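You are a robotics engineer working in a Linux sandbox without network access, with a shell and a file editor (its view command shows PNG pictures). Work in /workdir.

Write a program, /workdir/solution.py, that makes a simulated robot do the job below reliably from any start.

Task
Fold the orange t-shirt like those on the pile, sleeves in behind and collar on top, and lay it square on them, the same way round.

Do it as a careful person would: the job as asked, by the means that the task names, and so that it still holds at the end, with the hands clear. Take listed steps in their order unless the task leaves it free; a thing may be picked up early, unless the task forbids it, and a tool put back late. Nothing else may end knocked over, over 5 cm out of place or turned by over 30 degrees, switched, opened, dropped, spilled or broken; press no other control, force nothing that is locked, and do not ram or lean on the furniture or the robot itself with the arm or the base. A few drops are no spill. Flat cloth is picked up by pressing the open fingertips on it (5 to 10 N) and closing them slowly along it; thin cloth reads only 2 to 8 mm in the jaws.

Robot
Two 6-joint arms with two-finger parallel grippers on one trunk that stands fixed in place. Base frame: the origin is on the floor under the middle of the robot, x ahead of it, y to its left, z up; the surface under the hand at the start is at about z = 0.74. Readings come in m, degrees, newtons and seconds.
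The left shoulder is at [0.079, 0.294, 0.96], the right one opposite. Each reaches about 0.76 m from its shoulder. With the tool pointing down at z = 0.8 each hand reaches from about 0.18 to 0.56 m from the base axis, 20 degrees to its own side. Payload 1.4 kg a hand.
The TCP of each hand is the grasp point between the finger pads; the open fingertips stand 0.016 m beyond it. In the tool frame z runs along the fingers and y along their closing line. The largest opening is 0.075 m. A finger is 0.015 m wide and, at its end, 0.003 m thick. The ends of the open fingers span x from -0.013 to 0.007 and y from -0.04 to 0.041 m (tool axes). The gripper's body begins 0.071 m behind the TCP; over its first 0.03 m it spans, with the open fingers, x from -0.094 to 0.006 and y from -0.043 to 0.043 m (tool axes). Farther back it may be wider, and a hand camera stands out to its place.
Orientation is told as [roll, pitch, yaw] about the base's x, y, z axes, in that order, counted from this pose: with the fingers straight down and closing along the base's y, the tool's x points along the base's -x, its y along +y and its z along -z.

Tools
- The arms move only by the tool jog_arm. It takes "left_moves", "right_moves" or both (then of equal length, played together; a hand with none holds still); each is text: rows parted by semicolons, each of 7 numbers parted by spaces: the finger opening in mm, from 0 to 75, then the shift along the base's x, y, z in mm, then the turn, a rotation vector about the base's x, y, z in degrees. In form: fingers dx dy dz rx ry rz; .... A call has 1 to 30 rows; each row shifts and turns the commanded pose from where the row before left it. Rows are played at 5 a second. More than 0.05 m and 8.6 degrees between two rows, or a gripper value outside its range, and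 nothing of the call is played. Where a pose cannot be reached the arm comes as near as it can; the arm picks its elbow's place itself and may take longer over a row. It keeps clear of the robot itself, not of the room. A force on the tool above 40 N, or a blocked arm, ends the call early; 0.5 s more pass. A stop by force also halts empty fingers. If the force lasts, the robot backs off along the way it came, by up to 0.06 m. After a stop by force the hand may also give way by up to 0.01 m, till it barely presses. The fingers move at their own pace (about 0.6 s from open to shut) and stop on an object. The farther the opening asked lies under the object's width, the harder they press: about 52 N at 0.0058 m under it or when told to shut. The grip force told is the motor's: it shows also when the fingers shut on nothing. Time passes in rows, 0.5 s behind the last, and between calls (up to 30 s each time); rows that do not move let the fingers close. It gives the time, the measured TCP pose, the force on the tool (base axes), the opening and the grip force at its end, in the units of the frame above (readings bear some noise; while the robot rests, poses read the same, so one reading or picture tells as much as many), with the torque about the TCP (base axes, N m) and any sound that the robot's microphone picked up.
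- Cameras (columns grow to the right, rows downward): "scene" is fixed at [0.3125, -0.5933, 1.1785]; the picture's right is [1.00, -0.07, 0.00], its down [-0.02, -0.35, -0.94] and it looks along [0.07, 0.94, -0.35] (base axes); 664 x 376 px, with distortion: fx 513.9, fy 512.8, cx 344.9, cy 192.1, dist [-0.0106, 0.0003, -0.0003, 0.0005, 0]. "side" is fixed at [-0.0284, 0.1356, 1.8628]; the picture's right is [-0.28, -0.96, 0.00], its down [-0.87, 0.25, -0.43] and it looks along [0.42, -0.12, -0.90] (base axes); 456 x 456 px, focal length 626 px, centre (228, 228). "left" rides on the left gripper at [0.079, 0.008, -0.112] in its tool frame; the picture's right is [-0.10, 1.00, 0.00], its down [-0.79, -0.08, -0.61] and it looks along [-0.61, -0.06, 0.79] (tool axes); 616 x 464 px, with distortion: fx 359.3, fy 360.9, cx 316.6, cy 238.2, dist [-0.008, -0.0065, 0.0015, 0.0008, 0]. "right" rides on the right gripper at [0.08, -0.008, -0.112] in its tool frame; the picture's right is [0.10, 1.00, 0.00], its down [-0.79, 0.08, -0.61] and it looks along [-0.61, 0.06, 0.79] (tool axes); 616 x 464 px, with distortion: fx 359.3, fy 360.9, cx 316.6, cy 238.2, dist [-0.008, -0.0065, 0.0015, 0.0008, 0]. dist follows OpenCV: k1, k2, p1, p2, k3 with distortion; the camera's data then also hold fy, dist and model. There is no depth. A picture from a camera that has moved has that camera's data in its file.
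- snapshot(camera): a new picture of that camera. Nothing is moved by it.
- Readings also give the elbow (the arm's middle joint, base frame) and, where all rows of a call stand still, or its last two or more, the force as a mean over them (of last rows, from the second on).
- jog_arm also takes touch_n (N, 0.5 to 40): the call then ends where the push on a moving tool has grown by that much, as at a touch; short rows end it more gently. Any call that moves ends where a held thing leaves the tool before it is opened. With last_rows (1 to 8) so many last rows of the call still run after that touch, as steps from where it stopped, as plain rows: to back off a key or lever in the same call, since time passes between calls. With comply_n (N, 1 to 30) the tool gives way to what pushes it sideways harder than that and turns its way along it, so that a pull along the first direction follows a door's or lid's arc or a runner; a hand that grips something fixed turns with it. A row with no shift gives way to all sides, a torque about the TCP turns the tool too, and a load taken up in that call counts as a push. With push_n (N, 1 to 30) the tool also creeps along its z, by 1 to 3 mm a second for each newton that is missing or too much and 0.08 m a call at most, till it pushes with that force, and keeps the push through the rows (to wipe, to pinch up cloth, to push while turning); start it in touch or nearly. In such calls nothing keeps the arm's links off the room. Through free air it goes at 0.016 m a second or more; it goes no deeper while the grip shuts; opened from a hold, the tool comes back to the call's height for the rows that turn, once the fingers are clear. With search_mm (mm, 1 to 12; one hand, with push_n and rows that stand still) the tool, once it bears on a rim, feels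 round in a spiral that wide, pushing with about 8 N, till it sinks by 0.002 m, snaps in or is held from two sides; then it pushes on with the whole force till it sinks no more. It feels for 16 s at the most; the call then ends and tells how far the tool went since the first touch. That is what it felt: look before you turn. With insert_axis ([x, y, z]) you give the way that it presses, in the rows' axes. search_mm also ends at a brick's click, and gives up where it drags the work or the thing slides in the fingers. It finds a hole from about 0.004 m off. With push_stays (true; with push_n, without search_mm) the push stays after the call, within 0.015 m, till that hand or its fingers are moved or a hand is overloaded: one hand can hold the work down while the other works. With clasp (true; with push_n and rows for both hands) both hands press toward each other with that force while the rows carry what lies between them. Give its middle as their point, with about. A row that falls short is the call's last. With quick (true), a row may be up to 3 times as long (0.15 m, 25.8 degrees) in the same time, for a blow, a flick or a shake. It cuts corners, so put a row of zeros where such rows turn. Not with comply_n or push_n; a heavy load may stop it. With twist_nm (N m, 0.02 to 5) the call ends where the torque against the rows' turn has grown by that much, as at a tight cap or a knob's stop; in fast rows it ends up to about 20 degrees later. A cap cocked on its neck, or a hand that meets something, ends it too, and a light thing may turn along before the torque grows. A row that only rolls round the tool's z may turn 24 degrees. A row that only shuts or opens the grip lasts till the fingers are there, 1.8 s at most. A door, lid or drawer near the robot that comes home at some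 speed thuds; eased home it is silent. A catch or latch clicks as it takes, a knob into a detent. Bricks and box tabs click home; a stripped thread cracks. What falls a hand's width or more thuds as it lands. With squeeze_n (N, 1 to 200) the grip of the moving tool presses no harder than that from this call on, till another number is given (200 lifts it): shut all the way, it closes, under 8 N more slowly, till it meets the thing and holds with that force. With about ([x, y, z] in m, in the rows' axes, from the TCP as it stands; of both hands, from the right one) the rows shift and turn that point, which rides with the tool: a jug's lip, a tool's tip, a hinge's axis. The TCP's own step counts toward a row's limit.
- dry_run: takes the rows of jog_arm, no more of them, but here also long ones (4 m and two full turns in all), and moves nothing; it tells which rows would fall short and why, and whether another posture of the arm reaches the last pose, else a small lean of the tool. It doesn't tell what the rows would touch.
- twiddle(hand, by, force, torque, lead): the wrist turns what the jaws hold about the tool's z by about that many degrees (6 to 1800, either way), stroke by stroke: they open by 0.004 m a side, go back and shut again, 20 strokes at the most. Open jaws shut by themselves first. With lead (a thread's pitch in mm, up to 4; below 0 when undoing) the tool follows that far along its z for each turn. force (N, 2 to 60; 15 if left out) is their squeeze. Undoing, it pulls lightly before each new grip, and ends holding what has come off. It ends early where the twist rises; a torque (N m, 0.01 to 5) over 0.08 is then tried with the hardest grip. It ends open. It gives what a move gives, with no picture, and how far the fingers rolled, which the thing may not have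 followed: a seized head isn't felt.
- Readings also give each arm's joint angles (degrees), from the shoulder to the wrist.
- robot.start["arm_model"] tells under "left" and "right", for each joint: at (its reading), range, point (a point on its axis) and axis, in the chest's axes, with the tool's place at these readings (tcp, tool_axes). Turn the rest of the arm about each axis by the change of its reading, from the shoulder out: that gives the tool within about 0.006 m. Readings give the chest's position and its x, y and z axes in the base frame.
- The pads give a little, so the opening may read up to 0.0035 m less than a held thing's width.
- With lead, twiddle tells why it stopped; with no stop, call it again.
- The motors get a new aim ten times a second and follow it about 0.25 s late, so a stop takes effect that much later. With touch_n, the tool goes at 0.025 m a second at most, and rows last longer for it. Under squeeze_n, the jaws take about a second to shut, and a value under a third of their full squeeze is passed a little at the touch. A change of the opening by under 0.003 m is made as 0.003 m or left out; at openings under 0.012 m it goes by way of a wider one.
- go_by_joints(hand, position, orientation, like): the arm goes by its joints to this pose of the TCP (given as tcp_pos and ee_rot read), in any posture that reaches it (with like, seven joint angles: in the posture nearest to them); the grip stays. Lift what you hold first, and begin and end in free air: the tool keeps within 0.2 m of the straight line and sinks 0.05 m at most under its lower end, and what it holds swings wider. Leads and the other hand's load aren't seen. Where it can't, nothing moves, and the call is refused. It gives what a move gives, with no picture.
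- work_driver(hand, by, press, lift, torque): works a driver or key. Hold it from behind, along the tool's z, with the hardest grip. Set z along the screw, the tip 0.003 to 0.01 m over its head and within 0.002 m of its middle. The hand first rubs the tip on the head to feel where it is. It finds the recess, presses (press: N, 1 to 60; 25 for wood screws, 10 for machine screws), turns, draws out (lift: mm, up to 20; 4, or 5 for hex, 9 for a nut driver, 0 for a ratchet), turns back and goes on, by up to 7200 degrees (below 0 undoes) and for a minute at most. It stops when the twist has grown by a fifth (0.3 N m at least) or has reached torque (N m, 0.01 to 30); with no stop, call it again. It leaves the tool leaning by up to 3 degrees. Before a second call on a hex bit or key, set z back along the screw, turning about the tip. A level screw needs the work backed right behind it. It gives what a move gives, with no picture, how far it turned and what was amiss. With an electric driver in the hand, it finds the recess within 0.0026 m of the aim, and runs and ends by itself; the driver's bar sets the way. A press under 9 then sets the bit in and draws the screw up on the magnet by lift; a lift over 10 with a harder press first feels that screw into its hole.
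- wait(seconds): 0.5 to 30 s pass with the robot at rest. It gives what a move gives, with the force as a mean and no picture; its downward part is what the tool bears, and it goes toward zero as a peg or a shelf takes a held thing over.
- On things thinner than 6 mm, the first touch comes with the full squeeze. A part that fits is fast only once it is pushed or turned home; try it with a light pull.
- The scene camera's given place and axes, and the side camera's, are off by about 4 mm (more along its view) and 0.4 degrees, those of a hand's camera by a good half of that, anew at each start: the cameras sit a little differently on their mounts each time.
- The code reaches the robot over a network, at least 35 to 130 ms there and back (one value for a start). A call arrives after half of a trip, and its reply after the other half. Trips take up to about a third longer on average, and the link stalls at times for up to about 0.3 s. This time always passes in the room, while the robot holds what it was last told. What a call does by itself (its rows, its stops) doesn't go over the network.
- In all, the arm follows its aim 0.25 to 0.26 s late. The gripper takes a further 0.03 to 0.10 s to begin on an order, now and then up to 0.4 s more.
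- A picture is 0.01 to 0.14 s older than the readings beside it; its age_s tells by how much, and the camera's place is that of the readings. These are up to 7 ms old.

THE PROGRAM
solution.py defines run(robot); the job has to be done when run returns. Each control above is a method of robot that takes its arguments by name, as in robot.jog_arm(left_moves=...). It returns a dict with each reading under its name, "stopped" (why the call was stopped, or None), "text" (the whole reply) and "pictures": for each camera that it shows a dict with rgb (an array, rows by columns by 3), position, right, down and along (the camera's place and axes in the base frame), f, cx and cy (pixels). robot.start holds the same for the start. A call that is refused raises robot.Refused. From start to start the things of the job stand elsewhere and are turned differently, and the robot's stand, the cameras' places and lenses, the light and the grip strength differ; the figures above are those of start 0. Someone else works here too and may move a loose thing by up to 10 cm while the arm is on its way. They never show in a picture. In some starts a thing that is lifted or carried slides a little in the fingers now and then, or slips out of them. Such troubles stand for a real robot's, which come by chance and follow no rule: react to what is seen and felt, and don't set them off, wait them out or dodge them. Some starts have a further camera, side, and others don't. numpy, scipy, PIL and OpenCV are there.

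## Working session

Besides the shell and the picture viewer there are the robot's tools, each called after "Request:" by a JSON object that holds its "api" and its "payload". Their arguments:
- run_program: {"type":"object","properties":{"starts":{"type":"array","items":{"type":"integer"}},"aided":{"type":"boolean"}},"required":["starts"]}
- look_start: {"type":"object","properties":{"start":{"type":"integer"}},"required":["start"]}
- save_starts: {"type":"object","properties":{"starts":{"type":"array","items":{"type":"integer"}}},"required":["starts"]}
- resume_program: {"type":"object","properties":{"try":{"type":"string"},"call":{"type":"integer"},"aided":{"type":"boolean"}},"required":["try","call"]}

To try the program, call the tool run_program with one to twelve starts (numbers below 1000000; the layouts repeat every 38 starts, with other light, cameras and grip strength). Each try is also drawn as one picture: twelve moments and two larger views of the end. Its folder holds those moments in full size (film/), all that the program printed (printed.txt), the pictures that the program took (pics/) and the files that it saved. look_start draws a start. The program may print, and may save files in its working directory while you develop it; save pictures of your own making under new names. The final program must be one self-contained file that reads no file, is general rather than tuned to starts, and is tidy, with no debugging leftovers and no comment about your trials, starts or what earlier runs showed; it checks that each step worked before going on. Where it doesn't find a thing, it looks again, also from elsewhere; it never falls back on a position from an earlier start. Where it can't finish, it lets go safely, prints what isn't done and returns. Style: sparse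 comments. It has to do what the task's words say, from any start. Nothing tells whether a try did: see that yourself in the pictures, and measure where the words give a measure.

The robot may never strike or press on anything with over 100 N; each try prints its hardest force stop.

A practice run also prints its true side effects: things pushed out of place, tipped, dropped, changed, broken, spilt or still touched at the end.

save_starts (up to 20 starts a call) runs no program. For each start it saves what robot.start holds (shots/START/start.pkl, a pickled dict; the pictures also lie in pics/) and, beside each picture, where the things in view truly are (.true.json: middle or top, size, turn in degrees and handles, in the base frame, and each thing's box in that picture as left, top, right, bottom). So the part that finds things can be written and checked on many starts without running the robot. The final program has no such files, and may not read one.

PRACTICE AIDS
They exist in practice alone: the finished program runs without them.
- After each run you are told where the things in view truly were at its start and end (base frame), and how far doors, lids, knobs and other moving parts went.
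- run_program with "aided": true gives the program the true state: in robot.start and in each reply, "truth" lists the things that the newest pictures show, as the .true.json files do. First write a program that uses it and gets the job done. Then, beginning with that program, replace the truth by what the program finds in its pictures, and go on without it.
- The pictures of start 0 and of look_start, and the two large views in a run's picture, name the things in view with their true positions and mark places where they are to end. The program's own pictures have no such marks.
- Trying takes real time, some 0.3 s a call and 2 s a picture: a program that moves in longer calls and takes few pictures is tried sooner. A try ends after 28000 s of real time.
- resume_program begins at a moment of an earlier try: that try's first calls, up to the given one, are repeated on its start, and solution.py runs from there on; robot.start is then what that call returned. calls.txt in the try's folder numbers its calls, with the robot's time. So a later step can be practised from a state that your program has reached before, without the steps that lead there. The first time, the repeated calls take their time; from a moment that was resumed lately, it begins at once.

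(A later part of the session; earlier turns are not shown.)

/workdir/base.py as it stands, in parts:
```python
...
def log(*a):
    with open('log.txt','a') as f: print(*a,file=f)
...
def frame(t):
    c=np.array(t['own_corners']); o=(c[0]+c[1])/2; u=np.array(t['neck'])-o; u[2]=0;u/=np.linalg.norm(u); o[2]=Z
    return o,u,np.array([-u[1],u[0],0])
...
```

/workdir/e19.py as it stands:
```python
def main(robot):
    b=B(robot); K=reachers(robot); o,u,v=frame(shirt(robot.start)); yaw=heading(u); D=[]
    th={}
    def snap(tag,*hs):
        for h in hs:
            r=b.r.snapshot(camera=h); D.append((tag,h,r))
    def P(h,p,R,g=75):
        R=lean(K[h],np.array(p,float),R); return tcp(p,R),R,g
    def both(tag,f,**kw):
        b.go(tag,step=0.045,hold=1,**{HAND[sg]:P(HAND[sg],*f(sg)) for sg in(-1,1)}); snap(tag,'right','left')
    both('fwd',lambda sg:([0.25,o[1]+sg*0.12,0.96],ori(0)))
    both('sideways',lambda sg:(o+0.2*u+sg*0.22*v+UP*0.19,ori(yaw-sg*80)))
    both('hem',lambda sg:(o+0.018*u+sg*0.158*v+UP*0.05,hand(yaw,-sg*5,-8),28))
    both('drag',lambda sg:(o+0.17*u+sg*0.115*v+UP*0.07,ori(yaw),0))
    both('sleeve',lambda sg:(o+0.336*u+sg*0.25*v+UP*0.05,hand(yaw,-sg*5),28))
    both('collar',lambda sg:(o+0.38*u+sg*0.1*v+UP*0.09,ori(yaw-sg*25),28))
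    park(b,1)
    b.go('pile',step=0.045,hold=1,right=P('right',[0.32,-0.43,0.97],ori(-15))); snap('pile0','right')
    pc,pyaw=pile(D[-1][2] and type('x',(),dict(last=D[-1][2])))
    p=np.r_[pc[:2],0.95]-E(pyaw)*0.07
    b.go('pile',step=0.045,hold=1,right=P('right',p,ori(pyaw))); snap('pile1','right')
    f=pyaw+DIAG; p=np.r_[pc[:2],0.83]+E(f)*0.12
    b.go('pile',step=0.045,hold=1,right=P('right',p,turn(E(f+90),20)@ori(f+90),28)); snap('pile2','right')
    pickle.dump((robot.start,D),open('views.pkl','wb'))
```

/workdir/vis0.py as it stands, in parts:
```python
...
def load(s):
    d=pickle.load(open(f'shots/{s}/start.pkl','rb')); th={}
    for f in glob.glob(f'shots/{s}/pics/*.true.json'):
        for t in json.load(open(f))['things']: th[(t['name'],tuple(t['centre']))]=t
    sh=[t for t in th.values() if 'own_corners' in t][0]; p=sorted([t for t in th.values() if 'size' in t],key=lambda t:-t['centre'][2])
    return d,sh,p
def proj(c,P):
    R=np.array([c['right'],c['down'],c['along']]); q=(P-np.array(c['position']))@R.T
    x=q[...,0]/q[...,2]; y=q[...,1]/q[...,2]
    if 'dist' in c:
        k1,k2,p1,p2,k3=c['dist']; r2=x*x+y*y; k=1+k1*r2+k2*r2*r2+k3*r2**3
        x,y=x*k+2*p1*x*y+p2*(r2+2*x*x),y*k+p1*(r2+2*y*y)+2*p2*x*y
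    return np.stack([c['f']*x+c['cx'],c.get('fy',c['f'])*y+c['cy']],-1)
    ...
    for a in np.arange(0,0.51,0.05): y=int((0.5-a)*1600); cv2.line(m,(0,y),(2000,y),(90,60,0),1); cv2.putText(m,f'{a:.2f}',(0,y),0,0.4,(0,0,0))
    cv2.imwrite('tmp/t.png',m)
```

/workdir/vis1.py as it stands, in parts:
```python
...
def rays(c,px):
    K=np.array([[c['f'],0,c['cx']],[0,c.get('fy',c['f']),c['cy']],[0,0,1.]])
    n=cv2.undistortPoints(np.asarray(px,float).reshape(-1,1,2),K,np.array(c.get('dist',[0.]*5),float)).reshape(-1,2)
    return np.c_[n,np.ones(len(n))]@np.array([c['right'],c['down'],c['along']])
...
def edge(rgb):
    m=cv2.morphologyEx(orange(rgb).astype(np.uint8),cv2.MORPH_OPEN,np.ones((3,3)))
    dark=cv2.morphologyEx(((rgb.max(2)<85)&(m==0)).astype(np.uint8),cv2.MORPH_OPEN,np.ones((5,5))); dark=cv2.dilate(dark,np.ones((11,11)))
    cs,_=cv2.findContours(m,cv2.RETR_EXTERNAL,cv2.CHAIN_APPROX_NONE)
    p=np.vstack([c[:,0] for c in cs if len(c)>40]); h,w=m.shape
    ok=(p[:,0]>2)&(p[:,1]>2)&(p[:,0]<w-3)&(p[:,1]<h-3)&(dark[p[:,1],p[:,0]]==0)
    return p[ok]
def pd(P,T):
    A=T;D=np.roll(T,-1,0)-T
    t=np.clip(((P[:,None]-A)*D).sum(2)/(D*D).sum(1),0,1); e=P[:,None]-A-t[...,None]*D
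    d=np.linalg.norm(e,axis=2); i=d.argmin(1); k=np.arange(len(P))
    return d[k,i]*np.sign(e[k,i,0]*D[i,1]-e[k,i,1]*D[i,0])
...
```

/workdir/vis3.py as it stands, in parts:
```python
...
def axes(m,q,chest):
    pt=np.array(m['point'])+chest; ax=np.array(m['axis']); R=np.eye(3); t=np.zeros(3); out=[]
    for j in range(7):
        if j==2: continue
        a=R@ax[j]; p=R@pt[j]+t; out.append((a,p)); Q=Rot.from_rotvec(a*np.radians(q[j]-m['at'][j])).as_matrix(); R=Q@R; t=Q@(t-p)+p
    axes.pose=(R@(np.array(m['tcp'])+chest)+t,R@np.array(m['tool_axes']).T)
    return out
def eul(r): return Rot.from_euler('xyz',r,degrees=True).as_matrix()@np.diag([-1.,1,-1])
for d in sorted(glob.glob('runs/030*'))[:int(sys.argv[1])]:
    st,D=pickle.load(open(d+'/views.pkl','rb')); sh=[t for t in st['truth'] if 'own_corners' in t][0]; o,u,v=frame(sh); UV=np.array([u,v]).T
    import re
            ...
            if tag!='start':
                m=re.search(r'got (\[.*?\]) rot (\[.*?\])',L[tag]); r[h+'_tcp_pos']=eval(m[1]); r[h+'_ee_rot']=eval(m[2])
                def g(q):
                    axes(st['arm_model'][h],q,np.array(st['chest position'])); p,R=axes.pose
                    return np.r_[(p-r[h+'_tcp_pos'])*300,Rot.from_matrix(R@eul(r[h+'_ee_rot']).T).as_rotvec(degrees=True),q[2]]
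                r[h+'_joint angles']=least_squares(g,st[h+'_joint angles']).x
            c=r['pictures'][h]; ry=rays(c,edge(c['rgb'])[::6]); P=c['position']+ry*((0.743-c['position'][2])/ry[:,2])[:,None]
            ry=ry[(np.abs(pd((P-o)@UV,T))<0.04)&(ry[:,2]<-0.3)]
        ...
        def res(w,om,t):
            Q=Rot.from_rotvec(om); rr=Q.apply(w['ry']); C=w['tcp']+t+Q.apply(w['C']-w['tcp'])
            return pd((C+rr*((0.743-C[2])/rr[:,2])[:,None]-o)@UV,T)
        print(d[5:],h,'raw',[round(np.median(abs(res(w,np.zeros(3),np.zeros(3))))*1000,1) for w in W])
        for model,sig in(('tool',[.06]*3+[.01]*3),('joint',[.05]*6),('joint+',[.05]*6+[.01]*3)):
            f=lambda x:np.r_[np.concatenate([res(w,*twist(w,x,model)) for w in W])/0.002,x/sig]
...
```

```bash
cd /workdir; for d in runs/018*; do echo $d; grep -E "^(press|down)" $d/log.txt | python3 -c "
import sys,re
for l in sys.stdin:
    m=re.search(r'(left|right) cmd \[(.*?)\] got (\[.*?\]) rot (\[.*?\]) F (\[.*?\])',l); c=[float(x) for x in m[2].split()]; g=eval(m[3])
    print('  ',m[1][0],round(g[0],2),'dz',round((g[2]-c[2])*1000),'z',round((g[2]-0.756)*1000),'F',eval(m[5])[2],end=';')
print()"; done; grep -l push_n e*.py
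```

```text
runs/018_start0
   r 0.49 dz 22 z 0 F 4.1;   l 0.47 dz 19 z 1 F 4.5;   r 0.27 dz 12 z 3 F 9.4;   r 0.52 dz 22 z 1 F 8.3;   l 0.25 dz 6 z 0 F 7.2;   l 0.51 dz 21 z 0 F 6.2;
runs/018_start1
   r 0.47 dz 24 z 2 F 5.3;   l 0.44 dz 16 z 1 F 5.2;   r 0.26 dz 12 z 2 F 8.3;   r 0.26 dz 13 z 2 F 7.1;   r 0.53 dz 21 z 0 F 6.7;   l 0.25 dz 6 z 2 F 6.7;   l 0.51 dz 21 z 0 F 6.7;
runs/018_start33
   r 0.4 dz 14 z 2 F 4.4;   l 0.45 dz 24 z 2 F 4.4;   r 0.24 dz 9 z 3 F 8.2;   r 0.49 dz 21 z 1 F 6.4;   l 0.25 dz 8 z 1 F 5.8;   l 0.51 dz 21 z 0 F 5.9;
runs/018_start37
   r 0.5 dz 25 z 2 F 5.3;   l 0.48 dz 17 z -1 F 3.7;   r 0.29 dz 13 z 1 F 10.2;   r 0.55 dz 23 z 1 F 5.7;   l 0.28 dz 4 z -2 F 2.0;   l 0.51 dz 20 z -1 F 5.3;
runs/018_start6
   r 0.52 dz 23 z 1 F 5.8;   l 0.45 dz 26 z 4 F 6.2;   r 0.25 dz 7 z 1 F 6.9;   r 0.25 dz 8 z 1 F 5.0;   r 0.54 dz 21 z 1 F 5.9;   l 0.24 dz 10 z 2 F 8.4;   l 0.56 dz 23 z 2 F 6.0;
runs/018_start8
   r 0.47 dz 23 z 2 F 5.2;   l 0.39 dz 16 z 2 F 5.2;   r 0.27 dz 9 z 2 F 6.5;   r 0.59 dz 25 z 3 F 3.5;   l 0.23 dz 7 z 0 F 9.1;   l 0.48 dz 20 z -1 F 7.6;
e1.py
```

```bash
cd /workdir; python3 - <<'EOF'
s=open('vis3.py').read()
s=s.replace("            om=sum(","""            if model[:3]=='arm':
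                om=sum(a*q for (a,p),q in zip(w['ax'][3:],x[:3])); rad=np.cross(w['ax'][3][0],[0,0,1.])
                return om,(x[3:6] if model=='arm' else rad*x[3]+w['ax'][3][0]*x[4]+[0,0,x[5]])
            om=sum(""")
s=s.replace("(('tool',[.06]*3+[.01]*3),('joint',[.05]*6),('joint+',[.05]*6+[.01]*3))","(('arm',[.06]*3+[.01]*3),('armp',[.06]*3+[.01]*3))")
s=s.replace("        print(d[5:],h,'raw',[round(np.median(abs(res(w,np.zeros(3),np.zeros(3))))*1000,1) for w in W])","""        loc=[]
        for w in W:
            if w['tag'] in('hem','sleeve'):
                P=(w['C']+w['ry']*((0.743-w['C'][2])/w['ry'][:,2])[:,None]-o)@UV; sg=1 if h=='left' else -1
                t,dr=((0,0.1665*sg),(-1,sg)) if w['tag']=='hem' else ((0.34,0.26*sg),(0,sg))
                P=P[np.linalg.norm(P-t,axis=1)<0.05]; loc.append(((P[np.argmax(P@dr)]-t)*1000).round())
        print(d[5:],h,'local',loc)""")
s=s.replace("[::6]","[::3]")
open('vis3.py','w').write(s)
EOF
python3 vis3.py 12 | sed 's/np.float64//g; s/[()]//g; s/array//g' | grep -v " arm " | paste - -
```

```text
030_start0 left local [[ 1., -2.], [-1., -3.]]	     armp [ 0.5 -1.4 -1.9 -2.7  2.6  2.6] [0.4, 1.0, 3.2, 0.7, 1.2, 1.9, 2.9]
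030_start0 right local [[ -2., -10.], [-11.,  -1.]]	     armp [-4.  -2.1  1.7  1.4  5.   6. ] [1.0, 2.4, 3.3, 0.6, 3.6, 0.7, 6.2]
030_start1 left local [[ 1., -4.], [-0., -2.]]	     armp [-0.2  0.9 -2.3 -4.2  1.8 -0.7] [0.8, 1.1, 5.3, 2.4, 1.2, 2.5, 3.9]
030_start1 right local [[-0., -3.], [-7., -2.]]	     armp [-2.  -0.4  4.8 -0.8  1.5  4. ] [1.0, 0.6, 2.3, 0.3, 0.8, 0.5, 1.7]
030_start14 left local [[ -2., -15.], [ 5., -8.]]	     armp [ 4.1 -0.5  0.5 -3.9  7.9  2.5] [1.2, 1.2, 1.9, 1.8, 0.4, 1.9, 15.7]
030_start14 right local [[ 1., -2.], [-4., -0.]]	     armp [-1.  -0.8 -1.  -3.   0.7  2.1] [1.1, 0.5, 1.1, 0.7, 1.4, 1.0, 4.2]
030_start17 left local [[  1., -13.], [11., -4.]]	     armp [ 4.1  1.8 -0.6 -3.2  6.3  2.1] [1.3, 0.9, 1.7, 1.2, 0.1, 5.0, 11.9]
030_start17 right local [[ 1., -1.], [-7., -0.]]	     armp [-0.9  0.3 -0.9  0.2  3.3  2. ] [1.3, 1.0, 2.3, 1.2, 0.8, 0.8, 3.5]
030_start20 left local [[-2., -7.], [ 0., -8.]]	     armp [ 1.6 -0.8 -0.5 -1.8  6.3 -0.3] [1.6, 1.2, 5.6, 2.5, 0.8, 0.9, 8.9]
030_start20 right local [[ 0., -1.], [-5.,  1.]]	     armp [-1.1 -0.4  1.4 -1.4 -0.3  3.5] [1.2, 0.4, 0.7, 0.6, 1.0, 1.1, 5.0]
030_start27 left local [[49.,  4.], [-10.,   1.]]	     armp [-2.3  0.7  2.6  4.1 -3.4  4.4] [0.9, 1.0, 4.5, 1.8, 0.4, 1.2, 1.8]
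030_start27 right local [[-5., -9.], [-12.,  -0.]]	     armp [-4.2 -2.3  0.6  1.1  4.2  4.6] [1.3, 1.5, 1.9, 0.5, 0.9, 2.3, 1.7]
030_start3 left local [[-3., -7.], [-3., -5.]]	     armp [ 2.1 -0.5 -0.3 -1.6  4.6  5.7] [2.3, 1.1, 4.9, 2.1, 0.8, 1.3, 8.2]
030_start3 right local [[-1.,  3.], [-4.,  1.]]	     armp [ 1.7 -1.2  2.9 -1.6 -2.5  7.3] [1.1, 1.0, 1.3, 1.6, 1.2, 1.6, 9.3]
030_start33 left local [[1., 3.], [-1., -3.]]	     armp [-0.4 -2.7  2.1 -2.3  1.6  0.9] [1.2, 1.2, 1.3, 2.6, 1.3, 1.3, 7.3]
030_start33 right local [[-3.,  3.], [-10.,   6.]]	     armp [-3.3  1.7 -2.  -0.9  0.4  3. ] [1.7, 1.3, 2.3, 2.4, 1.5, 1.0, 1.5]
030_start35 left local [[ -1., -10.], [-2., -2.]]	     armp [ 2.3  0.9 -2.8 -2.   3.6  5.2] [0.9, 2.8, 1.7, 1.5, 0.8, 4.2, 10.5]
030_start35 right local [[-0.,  1.], [-5.,  4.]]	     armp [-0.7 -1.8  2.1 -1.1 -2.6  0.6] [0.9, 1.0, 1.6, 0.4, 1.7, 1.6, 3.2]
030_start37 left local [[ 4., -4.], [24.,  2.]]	     armp [ 6.1 -1.9 -1.   0.5  7.1  2.5] [1.2, 1.6, 5.8, 0.8, 0.5, 17.1, 25.2]
030_start37 right local [[ 0., -0.], [5., 6.]]	     armp [-1.1 -0.9  0.2 -1.8 -0.4 -0.7] [0.9, 0.6, 1.9, 1.1, 1.7, 1.2, 3.5]
030_start6 left local [[ -3., -12.], [-1., -7.]]	     armp [ 1.1  1.3 -2.9 -5.1  1.   1.1] [1.6, 1.4, 2.2, 2.5, 1.5, 1.2, 5.5]
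030_start6 right local [[ 0., -2.], [23., -1.]]	     armp [ 0.6 -1.5 -1.6 -4.3 -1.8  4.8] [1.0, 0.8, 1.4, 2.4, 2.1, 25.2, 23.6]
030_start8 left local [[ -1., -11.], [-1., -3.]]	     armp [ 2.3 -0.1  1.9 -6.6  4.3  0.7] [0.9, 1.6, 0.8, 1.9, 1.7, 4.0, 3.0]
030_start8 right local [[-6.,  2.], [-5.,  2.]]	     armp [-0.3  1.1 -3.   2.3  0.9  0.6] [1.4, 1.6, 7.2, 0.8, 1.1, 1.9, 2.1]
```

```bash
cd /workdir; cat > vis4.py <<'EOF'
exec(open('vis3.py').read().split("for d in sorted")[0])
import re
ALL=[]
for d in sorted(glob.glob('runs/030*')):
    st,D=pickle.load(open(d+'/views.pkl','rb')); sh=[t for t in st['truth'] if 'own_corners' in t][0]; o,u,v=frame(sh); UV=np.array([u,v]).T
    for h in('left','right'):
        W=[]; L={l.split()[0]:l for l in open(d+'/log.txt') if f' {h} cmd' in l}
        for tag,hh,r in [('start',h,st)]+D:
            if hh!=h or tag[:4]=='pile': continue
            if tag!='start':
                m=re.search(r'got (\[.*?\]) rot (\[.*?\])',L[tag]); r[h+'_tcp_pos']=eval(m[1]); r[h+'_ee_rot']=eval(m[2])
                def g(q):
                    axes(st['arm_model'][h],q,np.array(st['chest position'])); p,R=axes.pose
                    return np.r_[(p-r[h+'_tcp_pos'])*300,Rot.from_matrix(R@eul(r[h+'_ee_rot']).T).as_rotvec(degrees=True),q[2]]
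                r[h+'_joint angles']=least_squares(g,st[h+'_joint angles']).x
            c=r['pictures'][h]; ry=rays(c,edge(c['rgb'])[::8]); P=c['position']+ry*((0.743-c['position'][2])/ry[:,2])[:,None]
            ry=ry[(np.abs(pd((P-o)@UV,T))<0.04)&(ry[:,2]<-0.35)]
            W.append(dict(tag=tag,ry=ry,C=np.array(c['position']),tcp=np.array(r[h+'_tcp_pos']),R=eul(r[h+'_ee_rot']),ax=axes(st['arm_model'][h],r[h+'_joint angles'],np.array(st['chest position']))))
        ALL.append((d[9:],h,o,UV,W))
pickle.dump(ALL,open('tmp/all.pkl','wb'))
EOF
python3 vis4.py; cat > vis5.py <<'EOF'
from vis1 import *
np.set_printoptions(linewidth=200,suppress=True)
ALL=pickle.load(open('tmp/all.pkl','rb')); X=[]
for d,h,o,UV,W in ALL:
    def res(w,x):
        q=x[:6].copy(); rad=np.cross(w['ax'][3][0],[0,0,1.])
        q[1]+=x[12]*((w['tcp']-w['ax'][1][1])@rad-0.3); q[2]+=x[13]*((w['tcp']-w['ax'][2][1])@rad-0.25); q[3]+=x[14]*((w['tcp']-w['ax'][3][1])@rad)
        om=sum(a*q for (a,p),q in zip(w['ax'],q)); t=sum(np.cross(a,w['tcp']-p)*q for (a,p),q in zip(w['ax'],q))
        Q=Rot.from_rotvec(om); rr=Q.apply(Rot.from_rotvec(w['R']@x[9:12]).apply(w['ry'])); C=w['tcp']+t+Q.apply(w['C']+w['R']@x[6:9]-w['tcp'])
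        w['t']=t; w['om']=om
        return pd((C+rr*((0.743-C[2])/rr[:,2])[:,None]-o)@UV,T)
    sig=np.array([.05]*6+[.003]*3+[.004]*3+[.1]*3)
    x=least_squares(lambda x:np.r_[np.concatenate([res(w,x) for w in W])/0.002,x/sig],np.zeros(15),loss='soft_l1').x
    r=[round(float(np.median(abs(res(w,x))))*1000,1) for w in W]
    X.append(x*np.where(sig==.003,1000,57.3)); print(d,h[0],X[-1].round(1),r,(W[3]['t']*1000).round(),(W[5]['t']*1000).round())
print(np.mean(X[::2],0).round(1),np.mean(X[1::2],0).round(1),np.std(X,0).round(1),sep='\n')
EOF
python3 vis5.py
```

```text
start0 l [ 0.   0.3 -0.3  0.7 -1.3 -2.1  0.8  5.3 -0.4 -0.  -0.2 -0.  -1.2  1.6  2.6] [0.5, 0.6, 1.3, 0.2, 0.8, 1.8, 1.9] [-0. -2.  1.] [-2. -2.  1.]
start0 r [ -0.2  -4.2   6.8  -6.9  -1.2   1.9  -0.7   0.5  -6.3  -1.1   0.1   0.    2.9   5.7 -11.8] [0.8, 2.4, 1.2, 0.4, 1.9, 6.9, 2.4] [-4.  2.  0.] [6. 4. 4.]
start1 l [ 0.5 -0.4  0.   0.9  0.3 -2.1  0.6  1.6  1.3 -0.6 -0.4  0.   0.6 -0.5  9.6] [0.8, 0.5, 1.6, 0.3, 1.1, 2.1, 1.9] [-1.  0.  1.] [-3. -3.  2.]
start1 r [ -0.2  -1.7   3.4  -3.4  -0.1   4.8   0.7  -1.   -8.2  -0.7  -0.2   0.    2.3   8.5 -23. ] [0.8, 0.6, 0.8, 0.2, 1.5, 0.6, 0.9] [-4.  1.  1.] [ 5.  3. -5.]
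start14 l [-0.4  0.1  2.2  1.3  0.1  0.1 -6.   1.  -3.3  0.1  0.1  0.1 -5.4 15.3  2.8] [0.6, 1.1, 2.0, 1.8, 0.9, 2.3, 1.5] [-5.  8. -2.] [-12.   7.  -3.]
start14 r [-0.1 -1.   1.1 -0.5 -1.  -1.   2.4  0.2 -2.3  0.3 -0.2 -0.   1.6 -1.9  9.7] [1.3, 0.5, 1.4, 0.4, 1.5, 1.0, 1.9] [-1.  2. -1.] [-1.  1.  1.]
start17 l [ 1.1  2.  -2.2  4.1  2.4  0.3 -1.4  5.3 -0.   0.4 -0.1  0.  -3.   4.1  3.5] [1.2, 1.1, 2.1, 0.4, 0.9, 3.3, 1.0] [-1.  4.  1.] [-10.  -1.  -2.]
start17 r [ 0.4 -0.9 -0.3  0.9 -0.1 -1.1  1.4  0.1  7.4  0.1 -0.7  0.   0.8 -3.1 20.6] [1.4, 0.6, 0.9, 1.5, 0.4, 0.6, 1.7] [1. 2. 2.] [2. 3. 7.]
start20 l [-0.4  0.8  0.1  0.9 -0.8 -1.  -6.   3.3 -3.5  0.  -0.1 -0.  -0.9  4.5 -2.6] [1.1, 1.0, 1.8, 1.0, 1.0, 2.1, 1.5] [-3.  3. -1.] [-6.  4. -8.]
start20 r [ 0.2 -0.5  1.  -0.7 -0.3  1.5  4.5 -3.1 -2.5 -0.1 -0.8  0.   0.2  1.  12.6] [1.4, 0.6, 1.1, 0.2, 1.2, 0.8, 1.8] [ 2.  3. -2.] [ 2.  3. -0.]
start27 l [ 0.4 -1.6  0.6 -0.8  0.3  2.3  1.2  2.6  7.1  0.5 -1.2 -0.   2.1 -3.6  9.6] [1.1, 0.7, 0.9, 0.5, 0.5, 1.1, 2.0] [ 1. -4.  3.] [ 4. -4.  7.]
start27 r [-0.1 -2.1  1.9 -3.3 -1.9  0.9  1.6 -0.5 -3.7 -0.3 -0.1  0.   5.2 -5.8  2.9] [2.1, 1.1, 1.1, 0.3, 0.9, 1.4, 2.4] [ 0.  6. -1.] [7. 6. 2.]
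start3 l [-0.2  1.1 -2.2  3.8 -0.7 -1.  -3.2  5.5  2.7  0.2 -0.5  0.  -2.6 -3.8 26.5] [0.8, 0.6, 1.6, 0.7, 0.8, 3.1, 2.0] [-0. -0.  2.] [-6.  2.  5.]
start3 r [-0.   0.7 -1.4  3.1 -0.7  2.8  0.3 -6.4 -1.5 -0.4 -0.4  0.  -2.8  0.9 22.7] [1.3, 0.8, 1.8, 0.6, 0.6, 1.4, 1.8] [0. 5. 2.] [-3.  4.  5.]
start33 l [-1.  -0.3  0.3  0.2 -2.6  1.5 -0.   2.2 -1.2  0.2 -0.2 -0.   1.2  1.5 -2.9] [0.9, 0.5, 1.2, 0.5, 1.1, 1.6, 2.1] [-1. -2.  4.] [-1.  2. -1.]
start33 r [ 0.8 -3.1  2.6 -2.8  1.1 -1.9  2.   0.1  3.   0.4 -0.5 -0.   6.1 -3.   1.2] [0.8, 1.3, 0.9, 0.4, 1.0, 2.1, 2.1] [-0. -2.  2.] [5. 1. 5.]
start35 l [ 1.1  1.5 -1.6  3.4  1.4 -2.   0.4  4.8 -3.4  0.3 -0.4  0.  -5.  -0.1 35.7] [0.9, 0.8, 2.1, 0.5, 1.0, 2.7, 1.1] [-0.  2. -3.] [-4. -3.  1.]
start35 r [-0.6 -0.5  2.1 -2.  -1.6  1.5 -1.  -4.  -6.7 -0.  -0.   0.   0.6  2.   1.9] [0.9, 0.8, 1.3, 0.5, 1.2, 0.7, 1.7] [-3.  2. -3.] [-0.  0. -5.]
start37 l [ 0.9  3.5 -6.6  8.6 -0.6 -0.5  2.9 11.  12.3  0.1 -1.1 -0.  -4.1  0.3 18.1] [0.3, 0.6, 1.6, 0.2, 3.0, 2.1, 1.0] [ 5. -6.  8.] [-14. -13.   3.]
start37 r [-0.4 -1.   0.8 -0.4 -0.9 -0.2  0.7 -2.   2.9 -0.4 -0.4  0.   2.6  0.6 -3.4] [0.9, 0.5, 0.9, 0.3, 0.8, 0.7, 0.4] [-1. -0.  4.] [ 0. -2. -1.]
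start6 l [ 0.3 -2.1  2.8 -0.5  0.9 -3.4 -4.8 -4.3 -0.7 -0.8  0.1  0.1  3.5  1.8 -2.8] [0.9, 0.6, 1.5, 1.2, 0.5, 1.4, 0.9] [-7. 10.  2.] [-7.  4. -1.]
start6 r [ -0.3   1.3  -0.    0.3  -1.3  -1.8   5.2  -1.8 -12.7  -0.   -0.7   0.   -1.4   4.3  -4.7] [0.5, 1.1, 1.1, 0.7, 1.2, 4.1, 1.2] [-3.  1. -5.] [ -3.  -1. -12.]
start8 l [ 0.1 -0.3 -0.8  3.7  0.4  2.2 -5.6  0.5  3.  -0.3  0.6  0.  -2.4  1.1 16.1] [0.8, 0.7, 1.3, 2.4, 1.0, 2.5, 1.4] [-4.  3.  4.] [-7. -2.  9.]
start8 r [  0.3  -0.2   3.3  -3.3   0.9  -3.4  -6.7   2.7 -12.1  -0.2  -0.5  -0.    0.4  13.3 -29.2] [0.6, 0.6, 0.9, 0.7, 1.0, 0.7, 0.8] [-5. -6. -4.] [  4.  -1. -17.]
[ 0.2  0.4 -0.7  2.2 -0.  -0.5 -1.8  3.2  1.2  0.  -0.3  0.  -1.5  1.9  9.7]
[-0.  -1.1  1.8 -1.6 -0.6  0.3  0.9 -1.3 -3.6 -0.2 -0.4  0.   1.5  1.9 -0.1]
[ 0.5  1.6  2.5  3.1  1.1  2.   3.3  3.7  5.7  0.4  0.4  0.   3.   4.9 14.4]
```

```bash
cd /workdir; cat > vis6.py <<'EOF'
from vis0 import *
ims=[];acc=[]
for d in sorted(glob.glob('runs/030*')):
    st,D=pickle.load(open(d+'/views.pkl','rb')); row=[]
    for tag,h,r in D:
        c=r['pictures'][h]
        if tag=='fwd' and h=='right' or tag=='sideways' and h=='left':
            X,Y=np.meshgrid(np.arange(0.36,0.08,-0.002),np.arange(0.4,-0.4,-0.002),indexing='ij')
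            px=proj(c,np.stack([X,Y,X*0+0.74],-1)).astype(np.float32); im=cv2.remap(c['rgb'],px[...,0],px[...,1],cv2.INTER_LINEAR)[...,::-1].copy()
            for a in(0.15,0.2,0.25,0.3): im[int((0.36-a)/0.002),::6]=(255,0,0)
            cv2.putText(im,d[14:],(4,20),0,0.7,(0,255,0),2); row.append(im)
        if tag=='pile1':
            t=max([t for t in r['truth'] if 'size' in t],key=lambda t:t['centre'][2]); a=np.radians(t['yaw']+90); u=np.array([np.cos(a),np.sin(a),0]); v=np.cross([0,0,1],u)
            U,V=np.meshgrid(np.arange(0.15,-0.15,-0.0012),np.arange(0.16,-0.16,-0.0012),indexing='ij')
            px=proj(c,np.r_[t['centre'][:2],0.778]+U[...,None]*u+V[...,None]*v).astype(np.float32); im=cv2.remap(c['rgb'],px[...,0],px[...,1],cv2.INTER_LINEAR)[...,::-1].copy()
            cv2.rectangle(im,(int((0.16-.0945)/.0012),int((0.15-.1145)/.0012)),(int((0.16+.0945)/.0012),int((0.15+.1145)/.0012)),(255,0,0)); acc.append(im)
    ims.append(np.hstack(row))
A=np.vstack([np.hstack(ims[i:i+2]) for i in range(0,12,2)]); Bm=np.hstack(acc[:6])[:,:A.shape[1]]
cv2.imwrite('tmp/t.png',np.vstack([A,np.pad(Bm,((0,0),(0,A.shape[1]-Bm.shape[1]),(0,0)))]))
EOF
python3 vis6.py
```

```text
(no output)
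```

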